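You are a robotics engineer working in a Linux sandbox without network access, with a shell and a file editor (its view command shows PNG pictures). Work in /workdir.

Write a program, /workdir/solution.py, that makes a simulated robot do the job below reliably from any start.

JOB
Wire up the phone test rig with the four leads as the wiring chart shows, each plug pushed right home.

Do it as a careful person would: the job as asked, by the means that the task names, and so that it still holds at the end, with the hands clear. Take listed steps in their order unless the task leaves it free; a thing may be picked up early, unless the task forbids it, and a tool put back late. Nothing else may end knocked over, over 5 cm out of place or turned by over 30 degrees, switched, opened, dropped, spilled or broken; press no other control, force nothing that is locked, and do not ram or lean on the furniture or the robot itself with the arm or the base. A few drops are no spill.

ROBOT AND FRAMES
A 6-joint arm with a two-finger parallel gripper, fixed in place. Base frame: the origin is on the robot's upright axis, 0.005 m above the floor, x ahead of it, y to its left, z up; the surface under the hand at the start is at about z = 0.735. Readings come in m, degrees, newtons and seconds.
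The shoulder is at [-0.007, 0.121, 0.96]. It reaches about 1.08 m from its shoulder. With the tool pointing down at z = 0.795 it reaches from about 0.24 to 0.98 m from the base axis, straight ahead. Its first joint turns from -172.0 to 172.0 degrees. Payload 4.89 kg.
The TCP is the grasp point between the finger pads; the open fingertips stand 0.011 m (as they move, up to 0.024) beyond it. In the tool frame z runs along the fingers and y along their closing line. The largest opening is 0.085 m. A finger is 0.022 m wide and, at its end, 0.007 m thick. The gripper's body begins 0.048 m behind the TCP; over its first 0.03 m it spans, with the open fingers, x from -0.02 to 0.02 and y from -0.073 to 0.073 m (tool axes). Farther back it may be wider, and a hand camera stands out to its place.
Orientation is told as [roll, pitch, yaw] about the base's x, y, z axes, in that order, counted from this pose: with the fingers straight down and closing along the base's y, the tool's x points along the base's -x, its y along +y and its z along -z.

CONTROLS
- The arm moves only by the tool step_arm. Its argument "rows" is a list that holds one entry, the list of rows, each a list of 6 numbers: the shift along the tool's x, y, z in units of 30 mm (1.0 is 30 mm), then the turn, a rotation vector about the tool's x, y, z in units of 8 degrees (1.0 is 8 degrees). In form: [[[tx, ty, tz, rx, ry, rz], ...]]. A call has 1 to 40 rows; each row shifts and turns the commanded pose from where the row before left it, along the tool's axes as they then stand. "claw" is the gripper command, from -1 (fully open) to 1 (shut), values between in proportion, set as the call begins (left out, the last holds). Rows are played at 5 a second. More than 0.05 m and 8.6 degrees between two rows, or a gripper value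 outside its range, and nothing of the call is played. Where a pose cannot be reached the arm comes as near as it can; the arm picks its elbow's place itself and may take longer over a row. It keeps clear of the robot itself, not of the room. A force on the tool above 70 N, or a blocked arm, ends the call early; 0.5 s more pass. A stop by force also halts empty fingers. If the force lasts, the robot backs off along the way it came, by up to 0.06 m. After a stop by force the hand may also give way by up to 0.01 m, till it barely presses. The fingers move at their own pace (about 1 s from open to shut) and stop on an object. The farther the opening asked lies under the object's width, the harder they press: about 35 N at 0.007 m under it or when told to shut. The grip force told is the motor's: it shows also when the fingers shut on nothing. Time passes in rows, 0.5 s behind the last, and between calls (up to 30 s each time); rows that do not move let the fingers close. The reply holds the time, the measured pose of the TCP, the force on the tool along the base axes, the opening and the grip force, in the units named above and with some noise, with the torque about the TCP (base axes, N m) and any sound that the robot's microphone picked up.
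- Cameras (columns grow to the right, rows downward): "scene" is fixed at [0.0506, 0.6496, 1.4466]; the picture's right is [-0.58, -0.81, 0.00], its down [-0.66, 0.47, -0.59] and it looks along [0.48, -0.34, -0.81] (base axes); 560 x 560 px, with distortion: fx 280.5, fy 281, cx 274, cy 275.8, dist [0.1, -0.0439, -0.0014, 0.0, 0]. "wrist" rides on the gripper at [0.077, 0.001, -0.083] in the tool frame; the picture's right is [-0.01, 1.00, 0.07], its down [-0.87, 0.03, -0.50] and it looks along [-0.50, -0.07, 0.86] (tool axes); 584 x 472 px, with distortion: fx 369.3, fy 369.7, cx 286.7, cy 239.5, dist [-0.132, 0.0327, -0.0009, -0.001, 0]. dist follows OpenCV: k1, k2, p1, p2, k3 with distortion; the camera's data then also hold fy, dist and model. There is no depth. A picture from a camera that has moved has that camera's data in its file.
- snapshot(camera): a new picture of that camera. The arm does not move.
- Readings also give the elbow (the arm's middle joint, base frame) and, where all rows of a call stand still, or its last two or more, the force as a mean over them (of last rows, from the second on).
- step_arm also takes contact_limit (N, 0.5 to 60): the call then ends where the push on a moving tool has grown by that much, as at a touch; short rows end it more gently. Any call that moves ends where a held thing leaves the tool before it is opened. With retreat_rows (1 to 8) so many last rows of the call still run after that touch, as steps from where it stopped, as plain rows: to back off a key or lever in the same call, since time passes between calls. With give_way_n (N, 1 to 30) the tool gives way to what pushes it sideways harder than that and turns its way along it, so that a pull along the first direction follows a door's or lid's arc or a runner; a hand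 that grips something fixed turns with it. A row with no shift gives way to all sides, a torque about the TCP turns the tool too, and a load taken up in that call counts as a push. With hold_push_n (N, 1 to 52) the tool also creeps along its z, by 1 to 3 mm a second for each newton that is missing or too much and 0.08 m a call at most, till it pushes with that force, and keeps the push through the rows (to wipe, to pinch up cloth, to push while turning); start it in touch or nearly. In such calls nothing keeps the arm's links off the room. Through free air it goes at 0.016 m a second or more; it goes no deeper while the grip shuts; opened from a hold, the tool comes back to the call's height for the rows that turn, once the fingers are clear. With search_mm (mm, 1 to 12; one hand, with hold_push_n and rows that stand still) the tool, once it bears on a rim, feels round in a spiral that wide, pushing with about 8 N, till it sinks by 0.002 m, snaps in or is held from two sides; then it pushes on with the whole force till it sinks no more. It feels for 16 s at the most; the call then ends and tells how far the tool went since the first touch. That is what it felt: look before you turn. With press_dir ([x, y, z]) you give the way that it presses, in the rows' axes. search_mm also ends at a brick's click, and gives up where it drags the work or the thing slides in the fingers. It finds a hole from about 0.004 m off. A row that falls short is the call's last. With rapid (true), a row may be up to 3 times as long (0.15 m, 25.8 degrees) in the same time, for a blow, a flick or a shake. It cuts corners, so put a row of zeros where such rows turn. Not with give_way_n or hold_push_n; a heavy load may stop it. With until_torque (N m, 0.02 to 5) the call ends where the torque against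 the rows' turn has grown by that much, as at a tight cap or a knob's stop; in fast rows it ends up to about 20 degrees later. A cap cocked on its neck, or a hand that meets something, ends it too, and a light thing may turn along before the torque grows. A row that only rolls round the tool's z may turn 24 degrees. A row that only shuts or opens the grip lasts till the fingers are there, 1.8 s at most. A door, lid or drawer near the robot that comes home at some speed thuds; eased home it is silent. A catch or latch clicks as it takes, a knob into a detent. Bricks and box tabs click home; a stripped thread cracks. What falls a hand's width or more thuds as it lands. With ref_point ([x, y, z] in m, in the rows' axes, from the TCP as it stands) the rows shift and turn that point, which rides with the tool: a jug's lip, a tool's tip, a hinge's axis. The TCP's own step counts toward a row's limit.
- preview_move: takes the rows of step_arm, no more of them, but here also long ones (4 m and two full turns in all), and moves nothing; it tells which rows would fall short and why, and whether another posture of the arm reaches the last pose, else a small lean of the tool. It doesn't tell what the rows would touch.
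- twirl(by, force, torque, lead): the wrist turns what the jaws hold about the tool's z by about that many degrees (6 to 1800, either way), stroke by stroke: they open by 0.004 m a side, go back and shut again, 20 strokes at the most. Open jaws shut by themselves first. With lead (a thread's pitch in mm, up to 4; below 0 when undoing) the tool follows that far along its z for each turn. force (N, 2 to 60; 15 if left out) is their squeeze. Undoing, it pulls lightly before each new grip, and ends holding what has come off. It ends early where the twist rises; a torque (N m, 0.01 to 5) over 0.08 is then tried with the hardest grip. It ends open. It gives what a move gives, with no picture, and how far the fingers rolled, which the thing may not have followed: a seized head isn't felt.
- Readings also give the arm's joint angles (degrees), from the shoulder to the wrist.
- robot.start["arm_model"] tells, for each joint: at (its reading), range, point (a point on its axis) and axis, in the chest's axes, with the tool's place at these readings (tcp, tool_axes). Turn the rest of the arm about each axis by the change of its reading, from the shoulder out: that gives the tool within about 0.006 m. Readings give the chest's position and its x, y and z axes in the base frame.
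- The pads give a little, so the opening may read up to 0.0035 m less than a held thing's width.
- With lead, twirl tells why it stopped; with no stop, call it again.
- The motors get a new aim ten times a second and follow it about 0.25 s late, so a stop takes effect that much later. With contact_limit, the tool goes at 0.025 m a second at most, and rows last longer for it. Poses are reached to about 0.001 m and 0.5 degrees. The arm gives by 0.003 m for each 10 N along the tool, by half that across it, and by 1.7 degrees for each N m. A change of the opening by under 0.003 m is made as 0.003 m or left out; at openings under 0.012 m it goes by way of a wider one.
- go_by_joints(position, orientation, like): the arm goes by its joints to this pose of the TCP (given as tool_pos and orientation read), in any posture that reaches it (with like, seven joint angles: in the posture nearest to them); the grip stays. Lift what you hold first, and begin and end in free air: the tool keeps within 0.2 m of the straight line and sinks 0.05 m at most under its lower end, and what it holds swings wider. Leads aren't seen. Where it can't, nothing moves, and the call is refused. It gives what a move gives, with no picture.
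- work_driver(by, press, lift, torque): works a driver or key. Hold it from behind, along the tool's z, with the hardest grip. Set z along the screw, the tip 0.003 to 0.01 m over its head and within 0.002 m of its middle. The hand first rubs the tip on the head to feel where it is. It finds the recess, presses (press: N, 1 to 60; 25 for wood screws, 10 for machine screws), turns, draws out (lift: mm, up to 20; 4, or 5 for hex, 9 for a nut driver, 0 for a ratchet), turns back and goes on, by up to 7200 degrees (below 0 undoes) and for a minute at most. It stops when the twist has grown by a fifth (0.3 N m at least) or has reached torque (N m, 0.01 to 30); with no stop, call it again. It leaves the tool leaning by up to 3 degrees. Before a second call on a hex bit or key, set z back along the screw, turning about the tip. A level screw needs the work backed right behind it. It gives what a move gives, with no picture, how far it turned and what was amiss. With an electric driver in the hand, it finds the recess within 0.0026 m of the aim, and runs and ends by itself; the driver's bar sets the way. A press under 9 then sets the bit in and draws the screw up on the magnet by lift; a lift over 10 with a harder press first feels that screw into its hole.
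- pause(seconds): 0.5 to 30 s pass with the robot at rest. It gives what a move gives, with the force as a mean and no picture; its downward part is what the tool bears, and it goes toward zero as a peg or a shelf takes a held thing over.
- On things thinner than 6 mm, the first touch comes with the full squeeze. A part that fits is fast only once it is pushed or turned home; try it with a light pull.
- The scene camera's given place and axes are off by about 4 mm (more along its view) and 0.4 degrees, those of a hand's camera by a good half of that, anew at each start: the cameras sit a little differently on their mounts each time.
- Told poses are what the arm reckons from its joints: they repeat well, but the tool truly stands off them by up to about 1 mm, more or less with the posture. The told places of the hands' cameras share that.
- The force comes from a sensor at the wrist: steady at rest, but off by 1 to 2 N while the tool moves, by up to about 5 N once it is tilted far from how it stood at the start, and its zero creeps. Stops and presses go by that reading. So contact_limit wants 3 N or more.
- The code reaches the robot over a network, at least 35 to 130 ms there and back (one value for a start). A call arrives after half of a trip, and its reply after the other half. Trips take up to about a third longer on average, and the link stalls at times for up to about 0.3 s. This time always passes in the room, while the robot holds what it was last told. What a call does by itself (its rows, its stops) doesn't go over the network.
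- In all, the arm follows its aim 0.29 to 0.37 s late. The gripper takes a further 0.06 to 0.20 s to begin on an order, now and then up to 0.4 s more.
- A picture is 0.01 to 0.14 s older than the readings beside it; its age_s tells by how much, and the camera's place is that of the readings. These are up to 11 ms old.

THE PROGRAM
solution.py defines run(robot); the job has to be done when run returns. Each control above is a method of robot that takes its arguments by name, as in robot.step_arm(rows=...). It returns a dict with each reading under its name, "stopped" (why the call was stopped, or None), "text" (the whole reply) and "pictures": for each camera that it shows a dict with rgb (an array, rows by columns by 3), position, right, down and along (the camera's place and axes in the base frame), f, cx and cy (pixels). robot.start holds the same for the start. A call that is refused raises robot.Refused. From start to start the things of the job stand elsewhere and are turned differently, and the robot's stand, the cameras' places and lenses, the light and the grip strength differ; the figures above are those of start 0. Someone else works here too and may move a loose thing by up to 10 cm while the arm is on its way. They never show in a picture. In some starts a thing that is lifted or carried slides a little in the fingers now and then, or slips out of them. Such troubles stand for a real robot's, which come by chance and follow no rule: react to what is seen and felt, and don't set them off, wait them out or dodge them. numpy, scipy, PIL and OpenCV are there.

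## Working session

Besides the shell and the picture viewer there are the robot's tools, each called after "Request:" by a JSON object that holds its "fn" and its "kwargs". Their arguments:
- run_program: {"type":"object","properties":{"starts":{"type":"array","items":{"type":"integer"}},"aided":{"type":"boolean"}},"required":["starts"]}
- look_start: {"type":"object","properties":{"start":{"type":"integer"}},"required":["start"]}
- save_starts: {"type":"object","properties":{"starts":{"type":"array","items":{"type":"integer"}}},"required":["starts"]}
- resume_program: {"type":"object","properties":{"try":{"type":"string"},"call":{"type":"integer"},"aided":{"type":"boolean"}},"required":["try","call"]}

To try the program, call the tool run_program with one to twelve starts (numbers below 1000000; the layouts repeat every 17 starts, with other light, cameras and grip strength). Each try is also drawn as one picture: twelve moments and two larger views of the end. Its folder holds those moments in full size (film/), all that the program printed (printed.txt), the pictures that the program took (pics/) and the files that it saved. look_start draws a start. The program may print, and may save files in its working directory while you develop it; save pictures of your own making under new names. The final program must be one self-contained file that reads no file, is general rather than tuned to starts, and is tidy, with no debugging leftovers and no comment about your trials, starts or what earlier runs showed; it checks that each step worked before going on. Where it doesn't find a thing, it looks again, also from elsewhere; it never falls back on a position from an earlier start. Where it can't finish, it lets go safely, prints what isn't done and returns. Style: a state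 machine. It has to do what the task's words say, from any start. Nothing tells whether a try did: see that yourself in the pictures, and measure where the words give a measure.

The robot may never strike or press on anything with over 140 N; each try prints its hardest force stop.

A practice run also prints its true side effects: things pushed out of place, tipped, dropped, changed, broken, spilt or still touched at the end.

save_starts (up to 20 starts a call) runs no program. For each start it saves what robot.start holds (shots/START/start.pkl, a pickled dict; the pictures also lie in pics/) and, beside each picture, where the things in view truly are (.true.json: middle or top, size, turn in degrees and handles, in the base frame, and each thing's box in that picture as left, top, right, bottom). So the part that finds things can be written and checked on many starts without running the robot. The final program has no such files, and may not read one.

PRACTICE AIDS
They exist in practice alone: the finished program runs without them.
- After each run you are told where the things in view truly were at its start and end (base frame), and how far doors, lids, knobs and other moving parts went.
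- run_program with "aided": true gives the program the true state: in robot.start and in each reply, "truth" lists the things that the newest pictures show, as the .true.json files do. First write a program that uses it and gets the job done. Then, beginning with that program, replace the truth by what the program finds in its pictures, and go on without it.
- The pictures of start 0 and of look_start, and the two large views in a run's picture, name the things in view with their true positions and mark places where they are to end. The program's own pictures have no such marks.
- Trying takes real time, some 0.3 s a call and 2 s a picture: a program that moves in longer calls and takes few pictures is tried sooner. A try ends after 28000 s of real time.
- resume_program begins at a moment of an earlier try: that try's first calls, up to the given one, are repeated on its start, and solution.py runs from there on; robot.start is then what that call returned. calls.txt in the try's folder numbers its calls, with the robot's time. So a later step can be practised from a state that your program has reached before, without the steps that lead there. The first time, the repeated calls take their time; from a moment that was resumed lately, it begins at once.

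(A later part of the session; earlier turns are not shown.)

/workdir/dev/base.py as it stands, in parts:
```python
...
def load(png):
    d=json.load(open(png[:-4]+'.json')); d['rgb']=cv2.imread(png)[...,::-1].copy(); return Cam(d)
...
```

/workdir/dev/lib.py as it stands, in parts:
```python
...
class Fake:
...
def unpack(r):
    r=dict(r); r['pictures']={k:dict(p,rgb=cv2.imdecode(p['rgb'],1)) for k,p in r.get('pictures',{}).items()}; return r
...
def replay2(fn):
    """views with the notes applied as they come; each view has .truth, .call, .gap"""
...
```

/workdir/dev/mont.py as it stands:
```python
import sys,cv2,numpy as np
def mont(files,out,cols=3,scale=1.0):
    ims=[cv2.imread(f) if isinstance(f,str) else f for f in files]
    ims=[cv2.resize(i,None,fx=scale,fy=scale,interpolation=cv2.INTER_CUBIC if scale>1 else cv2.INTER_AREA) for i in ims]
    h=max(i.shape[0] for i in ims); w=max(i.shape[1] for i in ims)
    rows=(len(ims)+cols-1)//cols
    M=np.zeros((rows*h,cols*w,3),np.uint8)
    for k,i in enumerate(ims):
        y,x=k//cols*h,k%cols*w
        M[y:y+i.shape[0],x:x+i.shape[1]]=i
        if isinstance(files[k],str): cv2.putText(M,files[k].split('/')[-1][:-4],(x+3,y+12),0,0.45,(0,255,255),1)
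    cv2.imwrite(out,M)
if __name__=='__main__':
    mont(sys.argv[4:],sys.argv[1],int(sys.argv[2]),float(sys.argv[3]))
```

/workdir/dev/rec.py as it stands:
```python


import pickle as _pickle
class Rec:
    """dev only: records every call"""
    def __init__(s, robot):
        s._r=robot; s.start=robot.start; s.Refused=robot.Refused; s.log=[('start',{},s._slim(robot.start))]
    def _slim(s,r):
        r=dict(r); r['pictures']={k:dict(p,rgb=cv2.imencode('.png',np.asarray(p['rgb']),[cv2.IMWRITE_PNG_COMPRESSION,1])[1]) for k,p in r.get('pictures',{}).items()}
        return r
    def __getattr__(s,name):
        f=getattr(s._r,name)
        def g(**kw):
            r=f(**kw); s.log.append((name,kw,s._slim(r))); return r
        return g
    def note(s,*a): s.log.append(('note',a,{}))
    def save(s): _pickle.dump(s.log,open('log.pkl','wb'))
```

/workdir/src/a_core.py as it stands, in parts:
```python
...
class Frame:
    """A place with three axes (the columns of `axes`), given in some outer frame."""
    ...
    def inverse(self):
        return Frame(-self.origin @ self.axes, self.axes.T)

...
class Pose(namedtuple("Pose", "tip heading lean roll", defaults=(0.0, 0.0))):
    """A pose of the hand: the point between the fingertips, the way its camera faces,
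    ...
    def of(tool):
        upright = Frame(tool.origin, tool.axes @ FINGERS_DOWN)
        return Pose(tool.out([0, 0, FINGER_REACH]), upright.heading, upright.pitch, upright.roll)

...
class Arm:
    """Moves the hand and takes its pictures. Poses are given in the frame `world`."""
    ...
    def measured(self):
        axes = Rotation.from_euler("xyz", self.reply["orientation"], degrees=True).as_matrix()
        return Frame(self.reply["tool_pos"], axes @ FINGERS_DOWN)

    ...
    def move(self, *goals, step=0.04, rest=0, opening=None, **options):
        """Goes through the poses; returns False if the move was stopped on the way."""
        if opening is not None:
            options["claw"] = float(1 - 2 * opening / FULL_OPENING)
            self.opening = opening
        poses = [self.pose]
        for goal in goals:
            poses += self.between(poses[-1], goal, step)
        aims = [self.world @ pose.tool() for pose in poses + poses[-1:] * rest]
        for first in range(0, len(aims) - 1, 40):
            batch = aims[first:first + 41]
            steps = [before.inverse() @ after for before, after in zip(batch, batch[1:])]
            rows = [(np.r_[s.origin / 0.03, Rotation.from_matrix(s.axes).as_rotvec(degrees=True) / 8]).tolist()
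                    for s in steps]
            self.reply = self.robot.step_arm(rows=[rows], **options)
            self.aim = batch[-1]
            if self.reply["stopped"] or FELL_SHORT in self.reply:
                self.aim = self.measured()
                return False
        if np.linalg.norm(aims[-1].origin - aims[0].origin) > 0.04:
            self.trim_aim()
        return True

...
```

```bash
cd /workdir && for d in $(ls -d runs/* | tail -2); do echo == $d; grep -v -e ^table -e ^shut -e ^PLUG $d/out.txt | sed -e 's/  */ /g' -e 's/stopped in row//' -e 's/, /,/g'| cut -c1-260; done
```

```text
== runs/012_start10
KIND jack 80.5 [90]
 (+0.0 +0.0) d=3.2 F=[0,0,-1]; (+0.0 +1.0) d=1.7 F=[0,-5,-2]; (+0.0 -1.0) d=3.2 F=[0,0,1]; (+0.0 +2.0) d=0.3 F=[0,-7,1]; (+0.0 -2.0) d=2.7 F=[1,-2,1]; (+0.0 +3.0) d=0.5 F=[0,-7,1]; (+0.0 -3.0) d=1.3 F=[0,-3,0]
 (+1.0 +0.0) d=1.2 F=[-1,-3,-1]; (-1.0 +0.0) d=0.8 F=[2,-4,0]; (+2.0 +0.0) d=0.2 F=[0,-3,0]; (-2.0 +0.0) d=0.3 F=[-1,-3,-1]; (+3.0 +0.0) d=0.2 F=[2,-4,1]; (-3.0 +0.0) d=0.1 F=[0,-3,0] [90]
 search t 127.7 tip [-1.1 14.4 9.2] [89.9 12.3 0.5] F [-0.3 -5.3 0.3] T [ 0.02 -0.05 0.01] 0.01 80.2  5: it sank and bears again,or is held from t [0.0089,0.0116,0.0033] 
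 [(array([-0.0016,-0.0107,0.0125]),90,88)]
 search t 141.1 tip [ 0.1 14.3 0.2] [90. 12. 0.4] F [-0.3 -6.4 0.2] T [-0.02 -0.12 -0.03] 0.01 80.7  5: it sank and bears again,or is held from t snap [0.0082,0.0121,0.0052] 
 [(array([-0.0002,-0.0108,0.0035]),90,88)]
 home t 149.8 tip [-0.1 14.3 -0.2] [89.8 13.3 0.3] F [ 0.5 -17.1 -0.3] T [-0.3 -0.08 -0.04] 0.01 80.9 snap 
KIND barrel 80.5 [97]
 (+0.0 +0.0) d=2.0 F=[0,-6,-2]; (+0.0 +1.0) d=1.5 F=[0,-6,-2]; (+0.0 -1.0) d=2.3 F=[-1,-3,-3]; (+0.0 +2.0) d=0.5 F=[2,-8,-1]; (+0.0 -2.0) d=2.1 F=[0,-3,-1]; (+0.0 +3.0) d=0.6 F=[-1,-8,1]; (+0.0 -3.0) d=1.9 F=[-2,-3,0]
 (+1.0 +0.0) d=1.0 F=[-2,-4,1]; (-1.0 +0.0) d=0.8 F=[0,-4,0]; (+2.0 +0.0) d=0.6 F=[0,-5,0]; (-2.0 +0.0) d=0.6 F=[0,-4,1]; (+3.0 +0.0) d=0.6 F=[-1,-4,0]; (-3.0 +0.0) d=0.5 F=[0,-4,1] [96]
 search t 292.2 tip [-0.1 5.4 0.7] [90.2 9.8 0. ] F [ 0. -7. 0.2] T [-0.07 0.02 0.02] 0.0116 80.3  5: it sank and bears again,or is held from t [0.0039,0.005,-0.0054] 
 [(array([-0.0006,-0.0168,0.0022]),90,91)]
 search t 304.1 tip [ 0.1 4.5 -0.8] [90.6 12.8 1. ] F [ 0.1 -6.7 1.9] T [-0.24 -0.03 0.02] 0.0116 81.0  5: it sank and bears again,or is held from t [0.0018,0.0041,0.0037] 
 [(array([ 0. ,-0.0175,0.0012]),92,95)]
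 home t 312.9 tip [-0.2 9.2 -0.8] [89.9 12.7 0.2] F [ 0.5 -21.9 1.1] T [-0.51 0.05 0.03] 0.0116 80.5 snap 
KIND wide 80.7 [94]
 (+0.0 +0.0) d=1.7 F=[1,-4,-1]; (+0.0 +1.0) d=1.7 F=[0,-2,-4]; (+0.0 -1.0) d=1.8 F=[0,-4,0]; (+0.0 +2.0) d=0.4 F=[1,-8,1]; (+0.0 -2.0) d=1.7 F=[0,-4,0]; (+0.0 +3.0) d=0.2 F=[2,-8,1]; (+0.0 -3.0) d=1.6 F=[1,-3,3]
 (+1.0 +0.0) d=0.9 F=[-1,-4,0]; (-1.0 +0.0) d=1.0 F=[0,-3,-1]; (+2.0 +0.0) d=0.1 F=[1,-5,-1]; (-2.0 +0.0) d=0.5 F=[2,-3,0]; (+3.0 +0.0) d=0.1 F=[-1,-3,0]; (-3.0 +0.0) d=0.2 F=[0,-4,0] [94]
 search t 457.7 tip [0.2 3.9 0.1] [90. 11.1 0. ] F [-0.3 -7.2 0.2] T [-0.08 0.12 0.09] 0.0181 80.9 [0.0032,0.0034,-0.0058] 
 [(array([-0.0003,-0.0181,0.0021]),90,92)]
 search t 479.3 tip [ 7.3 0.4 -11.5] [89.9 11.1 -0.4] F [-0.1 -7.5 -0.3] T [-0.32 0.04 0.03] 0.0181 81.0 [0.0033,-0.0031,-0.003] 
 [(array([ 0.0072,-0.0222,-0.0099]),90,92)]
 home t 489.1 tip [ 4. 0.1 -6.7] [89.9 8.3 -0.3] F [ 2.2 -60.2 11.3] T [-0.95 -0.04 0.14] 0.0181 80.0 
KIND slim 80.5 [90]
 (+0.0 +0.0) d=2.2 F=[1,-4,0]; (+0.0 +1.0) d=2.2 F=[-1,-3,-3]; (+0.0 -1.0) d=2.1 F=[1,-2,1]; (+0.0 +2.0) d=1.2 F=[0,-3,0]; (+0.0 -2.0) d=1.9 F=[0,-2,4]; (+0.0 +3.0) d=1.0 F=[0,-4,1]; (+0.0 -3.0) d=1.6 F=[1,-2,3]
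 (+1.0 +0.0) d=1.4 F=[0,-3,1]; (-1.0 +0.0) d=1.2 F=[-1,-3,1]; (+2.0 +0.0) d=1.0 F=[-1,-4,0]; (-2.0 +0.0) d=0.9 F=[0,0,0]; (+3.0 +0.0) d=1.1 F=[0,-2,0]; (-3.0 +0.0) d=1.3 F=[0,-2,0] [94]
 search t 605.0 tip [-0.1 7.6 0.4] [89.8 11.2 0. ] F [ 0. -6.9 -0. ] T [-0.15 -0.09 0.01] 0.014 80.9  5: it sank and bears again,or is held from t snap [0.0047,0.0056,-0.005] 
 [(array([-0.0001,-0.0138,0.0023]),90,91)]
 search t 620.2 tip [0.4 7.3 0.3] [90.5 10. 1.4] F [-0.4 -6.9 0.1] T [-0.11 -0.03 -0.04] 0.014 80.0  5: it sank and bears again,or is held from t snap [0.0043,0.0066,0.0055] 
 [(array([ 0.0006,-0.0146,0.0023]),91,92)]
 home t 627.0 tip [ 0.2 7.3 -0.6] [89.9 13. 0. ] F [ 1.9 -13. -1.6] T [-0.49 0.01 -0.03] 0.014 80.6 snap 
== runs/012_start9
KIND jack 68.8 [91]
 (+0.0 +0.0) d=2.9 F=[2,-2,0]; (+0.0 +1.0) d=2.2 F=[0,-3,-1]; (+0.0 -1.0) d=3.3 F=[1,-1,1]; (+0.0 +2.0) d=0.9 F=[-1,-7,1]; (+0.0 -2.0) d=2.3 F=[0,0,0]; (+0.0 +3.0) d=0.6 F=[0,-6,1]; (+0.0 -3.0) d=1.9 F=[0,-2,1]
 (+1.0 +0.0) d=1.7 F=[-1,-2,-1]; (-1.0 +0.0) d=1.3 F=[1,-3,0]; (+2.0 +0.0) d=0.7 F=[0,-3,0]; (-2.0 +0.0) d=0.8 F=[-1,-3,0]; (+3.0 +0.0) d=0.9 F=[0,-3,1]; (-3.0 +0.0) d=0.9 F=[0,-3,1] [91]
 search t 124.0 tip [ 1.3 15. 9.1] [89.7 12.6 0.6] F [-0.6 -6.8 0.1] T [ 0.09 -0.04 0.01] 0.01 68.7  5: it sank and bears again,or is held from t [0.0121,0.0082,0.0026] 
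 [(array([ 0.0007,-0.0106,0.0098]),90,89)]
 search t 137.0 tip [ 0.8 10.4 0.5] [90.5 12.1 1.1] F [-0.3 -7.7 -0.2] T [ 0.11 -0.09 -0.01] 0.01 69.0  5: it sank and bears again,or is held from t [0.0072,0.0076,0.0054] 
 [(array([ 0.0003,-0.0141,0.0008]),91,89)]
 home t 146.4 tip [ 0.2 14.8 -0.4] [89.8 13. 0.4] F [ -1.1 -18. -0.4] T [-0.19 -0.05 0.01] 0.01 68.4 snap 
KIND barrel 68.0 [90]
 (+0.0 +0.0) d=2.4 F=[2,-3,1]; (+0.0 +1.0) d=2.8 F=[1,-3,-2]; (+0.0 -1.0) d=2.1 F=[0,-3,1]; (+0.0 +2.0) d=1.1 F=[0,-4,-1]; (+0.0 -2.0) d=2.0 F=[1,-3,3]; (+0.0 +3.0) d=0.3 F=[0,-6,1]; (+0.0 -3.0) d=1.8 F=[0,-2,2]
 (+1.0 +0.0) d=1.0 F=[0,-3,-1]; (-1.0 +0.0) d=1.4 F=[1,-3,-1]; (+2.0 +0.0) d=0.7 F=[-1,-5,1]; (-2.0 +0.0) d=0.5 F=[-1,-5,1]; (+3.0 +0.0) d=0.3 F=[0,-6,1]; (-3.0 +0.0) d=0.5 F=[0,-3,1] [93]
 search t 286.2 tip [-0.1 5.8 1.2] [90.1 10.2 -0.6] F [-0.7 -8. 0.2] T [ 0.01 -0.09 0.02] 0.0121 69.3  5: it sank and bears again,or is held from t [0.0057,0.0042,-0.0044] 
 [(array([-0.0001,-0.0163,0.0017]),89,87)]
 search t 295.8 tip [-0.2 6.2 -1.2] [89.8 12.8 0.5] F [-0.6 -7.2 0.7] T [ 0.14 -0.11 0.01] 0.0121 68.6  5: it sank and bears again,or is held from t [0.0035,0.0053,0.0033] 
 [(array([-0.0001,-0.0163,-0.0003]),89,92)]
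 home t 304.0 tip [ 0.2 9.8 -0.5] [89.9 12.9 -0.1] F [ 1.3 -19.2 1.1] T [-0.3 -0.09 0.02] 0.0121 68.5 snap 
KIND wide 69.3 [90]
 (+0.0 +0.0) d=2.5 F=[0,-3,0]; (+0.0 +1.0) d=2.5 F=[0,-2,-3]; (+0.0 -1.0) d=2.1 F=[0,-3,0]; (+0.0 +2.0) d=0.8 F=[0,-7,2]; (+0.0 -2.0) d=2.0 F=[1,-2,2]; (+0.0 +3.0) d=0.9 F=[0,-6,1]; (+0.0 -3.0) d=1.4 F=[0,-4,1]
 (+1.0 +0.0) d=2.3 F=[0,-2,-3]; (-1.0 +0.0) d=0.9 F=[0,-5,1]; (+2.0 +0.0) d=1.4 F=[-1,0,-3]; (-2.0 +0.0) d=0.9 F=[-1,-3,1]; (+3.0 +0.0) d=0.9 F=[0,-3,-1]; (-3.0 +0.0) d=0.9 F=[0,-3,0] [90]
 search t 439.3 tip [0.4 6.7 1.1] [90.5 11.2 -0.7] F [-0.7 -8.2 0.3] T [ 0.16 -0.05 0.01] 0.018 68.6  5: it sank and bears again,or is held from t [0.0058,0.0043,-0.0044] 
 [(array([ 0.0002,-0.0163,0.0018]),90,87)]
 search t 456.2 tip [-0.3 5.8 1.1] [89.6 11.9 0.8] F [-0.5 -8.3 0.5] T [ 0.06 -0.14 0. ] 0.018 69.0  5: it sank and bears again,or is held from t [0.0032,0.0049,0.005] 
 [(array([-0.0005,-0.017 ,0.0018]),90,88)]
 home t 464.2 tip [0. 9.8 0.2] [89.9 13.5 -0. ] F [ 0.1 -16.8 0. ] T [-0.11 -0.14 -0.11] 0.018 68.3 snap 
KIND slim 68.8 [90,90]
 (+0.0 +0.0) d=1.9 F=[0,-5,1]; (+0.0 +1.0) d=1.7 F=[0,-6,-2]; (+0.0 -1.0) d=1.4 F=[1,-4,0]; (+0.0 +2.0) d=-0.0 F=[-1,-10,2]; (+0.0 -2.0) d=1.2 F=[0,-4,3]; (+0.0 +3.0) d=0.0 F=[0,-6,0]; (+0.0 -3.0) d=1.7 F=[1,-5,4]
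 (+1.0 +0.0) d=0.7 F=[-1,-5,0]; (-1.0 +0.0) d=0.6 F=[0,-5,-2]; (+2.0 +0.0) d=0.1 F=[1,-6,1]; (-2.0 +0.0) d=-0.2 F=[-1,-6,2]; (+3.0 +0.0) d=-0.1 F=[0,-5,1]; (-3.0 +0.0) d=-0.1 F=[0,-3,0] [90,89]
 search t 574.3 tip [0.6 6.3 0.8] [90.3 12.2 -0.8] F [-0.5 -7.7 0.8] T [0.07 0.01 0.03] 0.0139 68.6  5: it sank and bears again,or is held from t snap [0.005,0.0046,-0.0047] 
 [(array([ 0. ,-0.0147,0.0017]),90,87)]
 search t 585.1 tip [0.4 6.3 0.2] [89.8 12.3 0.7] F [-0.6 -7.7 0.4] T [ 0.16 -0.12 0.02] 0.0139 69.4  5: it sank and bears again,or is held from t snap [0.0043,0.0054,0.0043] 
 [(array([ 0. ,-0.0147,0.0007]),90,89)]
 home t 592.0 tip [ 0.1 6.1 -0. ] [90. 13.2 -0.1] F [ -0.2 -17.8 -0.6] T [-0.05 -0.17 0.04] 0.0139 68.8 snap 
```

```bash
cd /workdir && cat > dev/t0.py <<'EOF'
from lib import *
for run in ('012_start9','012_start10'):
    log=pickle.load(open(f'runs/{run}/log.pkl','rb')); a,_=replay2(f'runs/{run}/log.pkl')
    seq=[]; k=0
    for n,kw,r in log:
        if n=='step_arm':
            rows=np.array(kw['rows'][0]); a.reply=r
            seq.append((len(rows),np.abs(rows[-3:]).max()<1e-9,Pose.of(a.tool).tip*1000,a.force,kw))
    pr=[(seq[i-1],seq[i]) for i in range(1,len(seq)) if seq[i][0]==10 and seq[i][1] and seq[i-1][1]]
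    for j in range(0,len(pr),13):
        if j//13 not in (0,3) and run[-1]=='0': continue
        ref=pr[j][0][2]+[0,3,0]
        print(run,j//13)
        for b,c in pr[j:j+13]: print('  ',(b[2]-ref).round(1),(c[2]-ref).round(1),(c[3]-b[3]).round(0),end='')
        print()
EOF
python3 dev/t0.py | sed -e 's/\[ */[/g' -e 's/ *\]/]/g' -e 's/\. / /g' -e 's/\.\]/]/g' -e 's/]   \[/] | [/g' -e 's/  */ /g'
```

```text
012_start9 0
 [0 -3 0] [0.2 3.1 -0.2] [2 -2 -0] | [0.5 -3.1 0.9] [0.2 2.4 0.7] [0 -3 -1] | [0.6 -3 -0.7] [0.6 3.6 -0.2] [1 -1 1] | [0.4 -4.1 2.3] [0.2 1.1 2.6] [-1 -7 1] | [0.4 -3.8 -1.7] [0.3 2.5 -0.7] [0 0 0] | [0.5 -3.8 4] [0.2 0.9 4.3] [0 -6 1] | [0.5 -4.2 -1.7] [0.5 2.1 -1.3] [-0 -2 1] | [1.3 -4.2 1.4] [1.2 1.9 1.2] [-1 -2 -1] | [-0.4 -4.2 1.3] [-0.4 1.6 1.1] [1 -3 -0] | [1.5 -4.7 1.1] [2.6 0.9 1.7] [0 -3 0] | [-2 -4.6 1.5] [-2 1 1.8] [-1 -3 0] | [3.1 -4.5 1.8] [3.1 1.1 2] [0 -3 1] | [-2.4 -4.5 2.7] [-2.7 1.1 2.9] [-0 -3 1]
012_start9 1
 [0 -3 0] [-0.1 2.3 -0] [2 -3 1] | [-0.3 -2.5 0.9] [-0.1 2.7 0.2] [1 -3 -2] | [-0.7 -2.9 -1] [-0.1 2 -0.3] [0 -3 1] | [-0.5 -2.6 2.9] [-0.7 1 1.7] [-0 -4 -1] | [-0.5 -3.4 -1.2] [0.2 1.9 -0.5] [1 -3 3] | [-0.8 -3.6 3.7] [-0.3 0.2 4] [-0 -6 1] | [-0.8 -4 -2] [-0.1 1.7 -1.3] [-0 -2 2] | [0.2 -3.4 1.1] [0.8 0.9 1] [-0 -3 -1] | [-1.7 -3.4 0.8] [-0.8 1.3 0.7] [1 -3 -1] | [1.4 -3.8 1.6] [1.6 0.6 1.5] [-1 -5 1] | [-1.8 -3.9 2.1] [-2.3 0.4 2.1] [-1 -5 1] | [2.2 -4.1 2] [2.7 0.2 2.4] [0 -6 1] | [-3.7 -4.8 2.1] [-3 0.4 2.3] [-0 -3 1]
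012_start9 2
 [0 -3 0] [0.7 2.6 -0.5] [0 -3 0] | [0.1 -2.7 0.6] [0.6 2.7 -0.3] [-0 -2 -3] | [1.1 -2.9 -0.5] [0.6 2.2 -0.4] [-0 -3 0] | [0.7 -3.4 1.7] [0.3 0.9 2.3] [-0 -7 2] | [0.8 -3.9 -1.6] [0.5 2.2 -0.6] [1 -2 2] | [0.8 -3.2 3] [0.5 1 4.1] [-0 -6 1] | [0.6 -3.5 -2.4] [0.1 1.5 -2.4] [0 -4 1] | [1.5 -3.7 0.7] [1.4 2.4 -0.5] [-0 -2 -3] | [-0.4 -4.4 1.3] [-0.9 1.1 1.1] [-0 -5 1] | [2.4 -4.3 1.2] [1.9 1.6 -0.3] [-1 -0 -3] | [-1.7 -4.6 1.4] [-1.7 1 1.1] [-1 -3 1] | [3.4 -4.9 1.2] [3.2 1 1.5] [0 -3 -1] | [-2.4 -4.8 1.7] [-2.8 1 1.6] [0 -3 0]
012_start9 3
 [0 -3 0] [0.2 1.9 -0.1] [0 -5 1] | [0.3 -3.3 1.5] [0.1 1.7 0.2] [-0 -6 -2] | [-0.5 -3 -0.8] [0.1 1.4 -0.1] [1 -4 0] | [0.1 -3.5 2.5] [-0.2 0 2.6] [-1 -10 2] | [0.3 -3.9 -1.4] [0.2 1.2 0.1] [-0 -4 3] | [-0.4 -3.8 3.5] [0.1 0 3.5] [-0 -6 -0] | [-0.4 -4.2 -1.8] [0.4 1.7 -0.2] [1 -5 4] | [0.6 -3.9 1.2] [1.2 0.7 0.7] [-1 -5 0] | [-0.6 -4 1.7] [-0.7 0.6 0.6] [0 -5 -2] | [1.5 -4.7 1.8] [2.2 0.1 2.1] [1 -6 1] | [-2 -4.3 1.6] [-2.1 -0.2 1.7] [-1 -6 2] | [2.8 -5.3 1.4] [2.6 -0.1 1.8] [-0 -5 1] | [-2.8 -5.1 2.3] [-2.7 -0.1 2.2] [0 -3 0]
012_start10 0
 [0 -3 0] [-0 2.9 -0.2] [0 -0 -1] | [-0.3 -3.6 1.7] [0.2 1.4 0.7] [-0 -5 -2] | [0.3 -3.9 -0.2] [-0.1 2.9 -0.2] [0 -0 1] | [0 -4.3 2.7] [0.3 0 2.6] [-0 -7 1] | [0.2 -3.8 -1] [-0 2.4 -0.3] [1 -2 1] | [-0 -4.3 4.1] [-0 0.2 4.2] [-0 -7 1] | [0.5 -4.3 -1.3] [-0.1 1 -1.3] [0 -3 0] | [1.1 -4.6 1.5] [0.6 0.9 1.1] [-1 -3 -1] | [-1.2 -5 2] [-0.8 0.5 1.4] [2 -4 -0] | [1.3 -4.7 2] [2.1 -0.1 2.1] [-0 -3 -0] | [-2 -5.3 1.6] [-2 0 1.9] [-1 -3 -1] | [2.9 -5.5 1.9] [3.3 -0 1.8] [2 -4 1] | [-2.8 -5.2 2] [-2.9 -0.2 2.3] [-0 -3 -0]
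012_start10 3
 [0 -3 0] [0.1 2.4 -0.3] [1 -4 0] | [0.1 -2.8 0.8] [0.2 2.3 0.1] [-1 -3 -3] | [-0.1 -3.3 -0.6] [0.2 2.3 0.1] [1 -2 1] | [-0 -3.1 2.9] [-0.1 1.4 2.3] [0 -3 -0] | [0.3 -3.4 -1.3] [0 2 -0.8] [-0 -2 4] | [-0.1 -3.9 3.2] [-0.1 1.2 3.4] [0 -4 1] | [0 -3.9 -1.8] [0.1 1.7 -0.8] [1 -2 3] | [1.2 -4 0.9] [1.2 1.5 1.3] [0 -3 1] | [-1.3 -4.5 1.1] [-1 1.4 1.4] [-1 -3 1] | [2.3 -4.2 1.4] [2.4 1.1 1] [-1 -4 0] | [-1.8 -5 0.9] [-1.6 1 1.6] [0 -0 0] | [2.8 -4.8 1.3] [3.2 1.3 1.9] [-0 -2 0] | [-2.5 -4.8 1.9] [-2.7 1.4 2.5] [-0 -2 -0]
```

```bash
cd /workdir && cat > dev/t0.py <<'EOF'
from lib import *
run='012_start9'
log=pickle.load(open(f'runs/{run}/log.pkl','rb'))
a=Arm(Fake(unpack(log[0][2])))
def integ(f,rows,nd,mode):
    for r in rows:
        r=np.round(r,nd) if nd else np.array(r)
        R=Rotation.from_rotvec(r[3:]*8,degrees=True).as_matrix()
        f=f@Frame(r[:3]*.03,R)
    return f
for nd in (None,4,3,2):
    f=None; errs=[]; seq=[]
    for n,kw,r in log:
        if n!='step_arm': continue
        prev=a.measured(); a.reply=r; m=a.measured()
        if f is None or r['stopped'] or 'hold_push_n' in kw: f=m; seq.append(None); continue
        f=integ(f,kw['rows'][0],nd,0); e=(f.inverse()@m).origin*1000; errs.append(np.linalg.norm(e)); seq.append(e)
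    print(nd,np.percentile(errs,[50,90]).round(2))
    if nd in (None,3): print([None if e is None else tuple(e.round(1).tolist()) for e in seq[:60:2]])
print([kw['rows'][0][:1] for n,kw,r in log if n=='step_arm'][25:28])
EOF
python3 dev/t0.py; sed -n 40,44p runs/012_start9/calls.txt | cut -c1-300
```

```text
None [1.65 3.3 ]
[None, (0.0, -0.3, -0.4), (-0.3, -0.9, -0.1), (0.5, -0.9, 0.1), (0.4, -0.8, 0.3), (0.2, -0.5, 0.1), (-0.4, -1.0, -0.9), (-0.0, -1.2, 0.2), (0.5, -0.3, 0.5), (0.9, 0.7, -0.1), (0.5, 0.6, 0.2), (1.2, 0.4, 0.1), (0.7, -0.0, 0.0), (0.7, 0.1, -0.3), (0.5, -0.1, -0.7), (1.7, 0.1, -0.5), (1.6, 0.1, -0.7), (1.3, 0.1, -1.5), (1.3, -0.1, -1.1), (2.0, -0.1, -1.2), (1.6, -0.0, -2.0), (1.5, 0.2, -1.6), (1.6, 0.1, -1.6), (2.2, -0.1, -1.5), (2.1, 1.0, -1.4), (1.6, 0.5, -2.0), (2.7, 0.5, -2.3), (1.7, 0.3, -2.1), (2.6, 0.2, -2.4), (2.2, 0.2, -3.3)]
4 [1.66 3.26]
3 [1.3  3.28]
[None, (0.0, -0.3, -0.5), (-0.4, -1.0, -0.1), (0.5, -0.9, 0.0), (0.3, -0.8, 0.4), (0.4, -0.6, 0.1), (-0.3, -1.1, -0.9), (0.1, -1.3, 0.1), (0.6, -0.3, 0.5), (0.8, 0.7, -0.2), (0.4, 0.6, 0.1), (1.1, 0.4, 0.2), (0.5, -0.0, 0.1), (0.4, 0.1, -0.2), (0.2, -0.1, -0.5), (1.4, 0.1, -0.3), (1.2, 0.1, -0.4), (1.0, 0.1, -1.1), (0.8, -0.0, -0.7), (1.6, -0.0, -0.7), (1.1, -0.0, -1.4), (1.0, 0.2, -1.0), (1.0, 0.1, -1.0), (1.6, -0.1, -0.7), (1.4, 1.0, -0.7), (0.9, 0.5, -1.2), (2.0, 0.5, -1.4), (0.9, 0.3, -1.2), (1.7, 0.2, -1.4), (1.4, 0.2, -2.2)]
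2 [ 5.99 14.72]
[[[-0.03003269307792304, 1.480961272689226e-05, 0.007489126369893592, 0.0, 0.0, 0.0]], [[0.052557212886361615, -2.5916822275299605e-05, -0.013105971147305459, 4.969616689786745e-17, 3.9166052732717067e-16, 1.0102237522451056e-18]], [[0.016130094254581305, -0.00031952994263839685, 0.06468510187360352, -5.270985220623779e-17, 5.87490790990756e-16, 2.266835796104398e-18]]]
40 43.2 s step_arm
41 45.9 s step_arm
42 47.4 s step_arm
43 48.9 s step_arm
44 51.6 s step_arm
```

```bash
cd /workdir && ls && ls dev src runs | head -100 && cat build.sh
```

```text
__pycache__
build.sh
data
dev
pics
runs
shots
solution.py
src
start0
v
dev:
base.py
exp.py
lib.py
mont.py
rec.py
t0.py
t_ba.py
t_ch.py
t_ch2.py
t_det.py
t_mos.py
t_rig.py
t_sock.py
t_sv.py
vis.py
x1.py
x2.py
x3.py
x4.py
xlib.py

runs:
002_start0
003_start0
005_start0
005_start1
005_start2
005_start3
005_start4
005_start5
005_start6
005_start7
005_start8
006_start10
006_start11
006_start12
006_start13
006_start14
006_start15
006_start16
006_start9
007_start6
008_start3
009_start14
009_start3
009_start6
009_start7
010_start14
010_start3
010_start6
011_start3
012_start10
012_start9

src:
a_core.py
b_rig.py
c_sockets.py
d_chart.py
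e_leads.py
#!/bin/bash
# build.sh            -> final program;   build.sh dev/x.py ... -> program with dev harness appended
cd /workdir; if [ $# -eq 0 ]; then cat src/*.py > solution.py; else cat src/*.py dev/rec.py "$@" > solution.py; fi
python3 -m py_compile solution.py && wc -l solution.py
```

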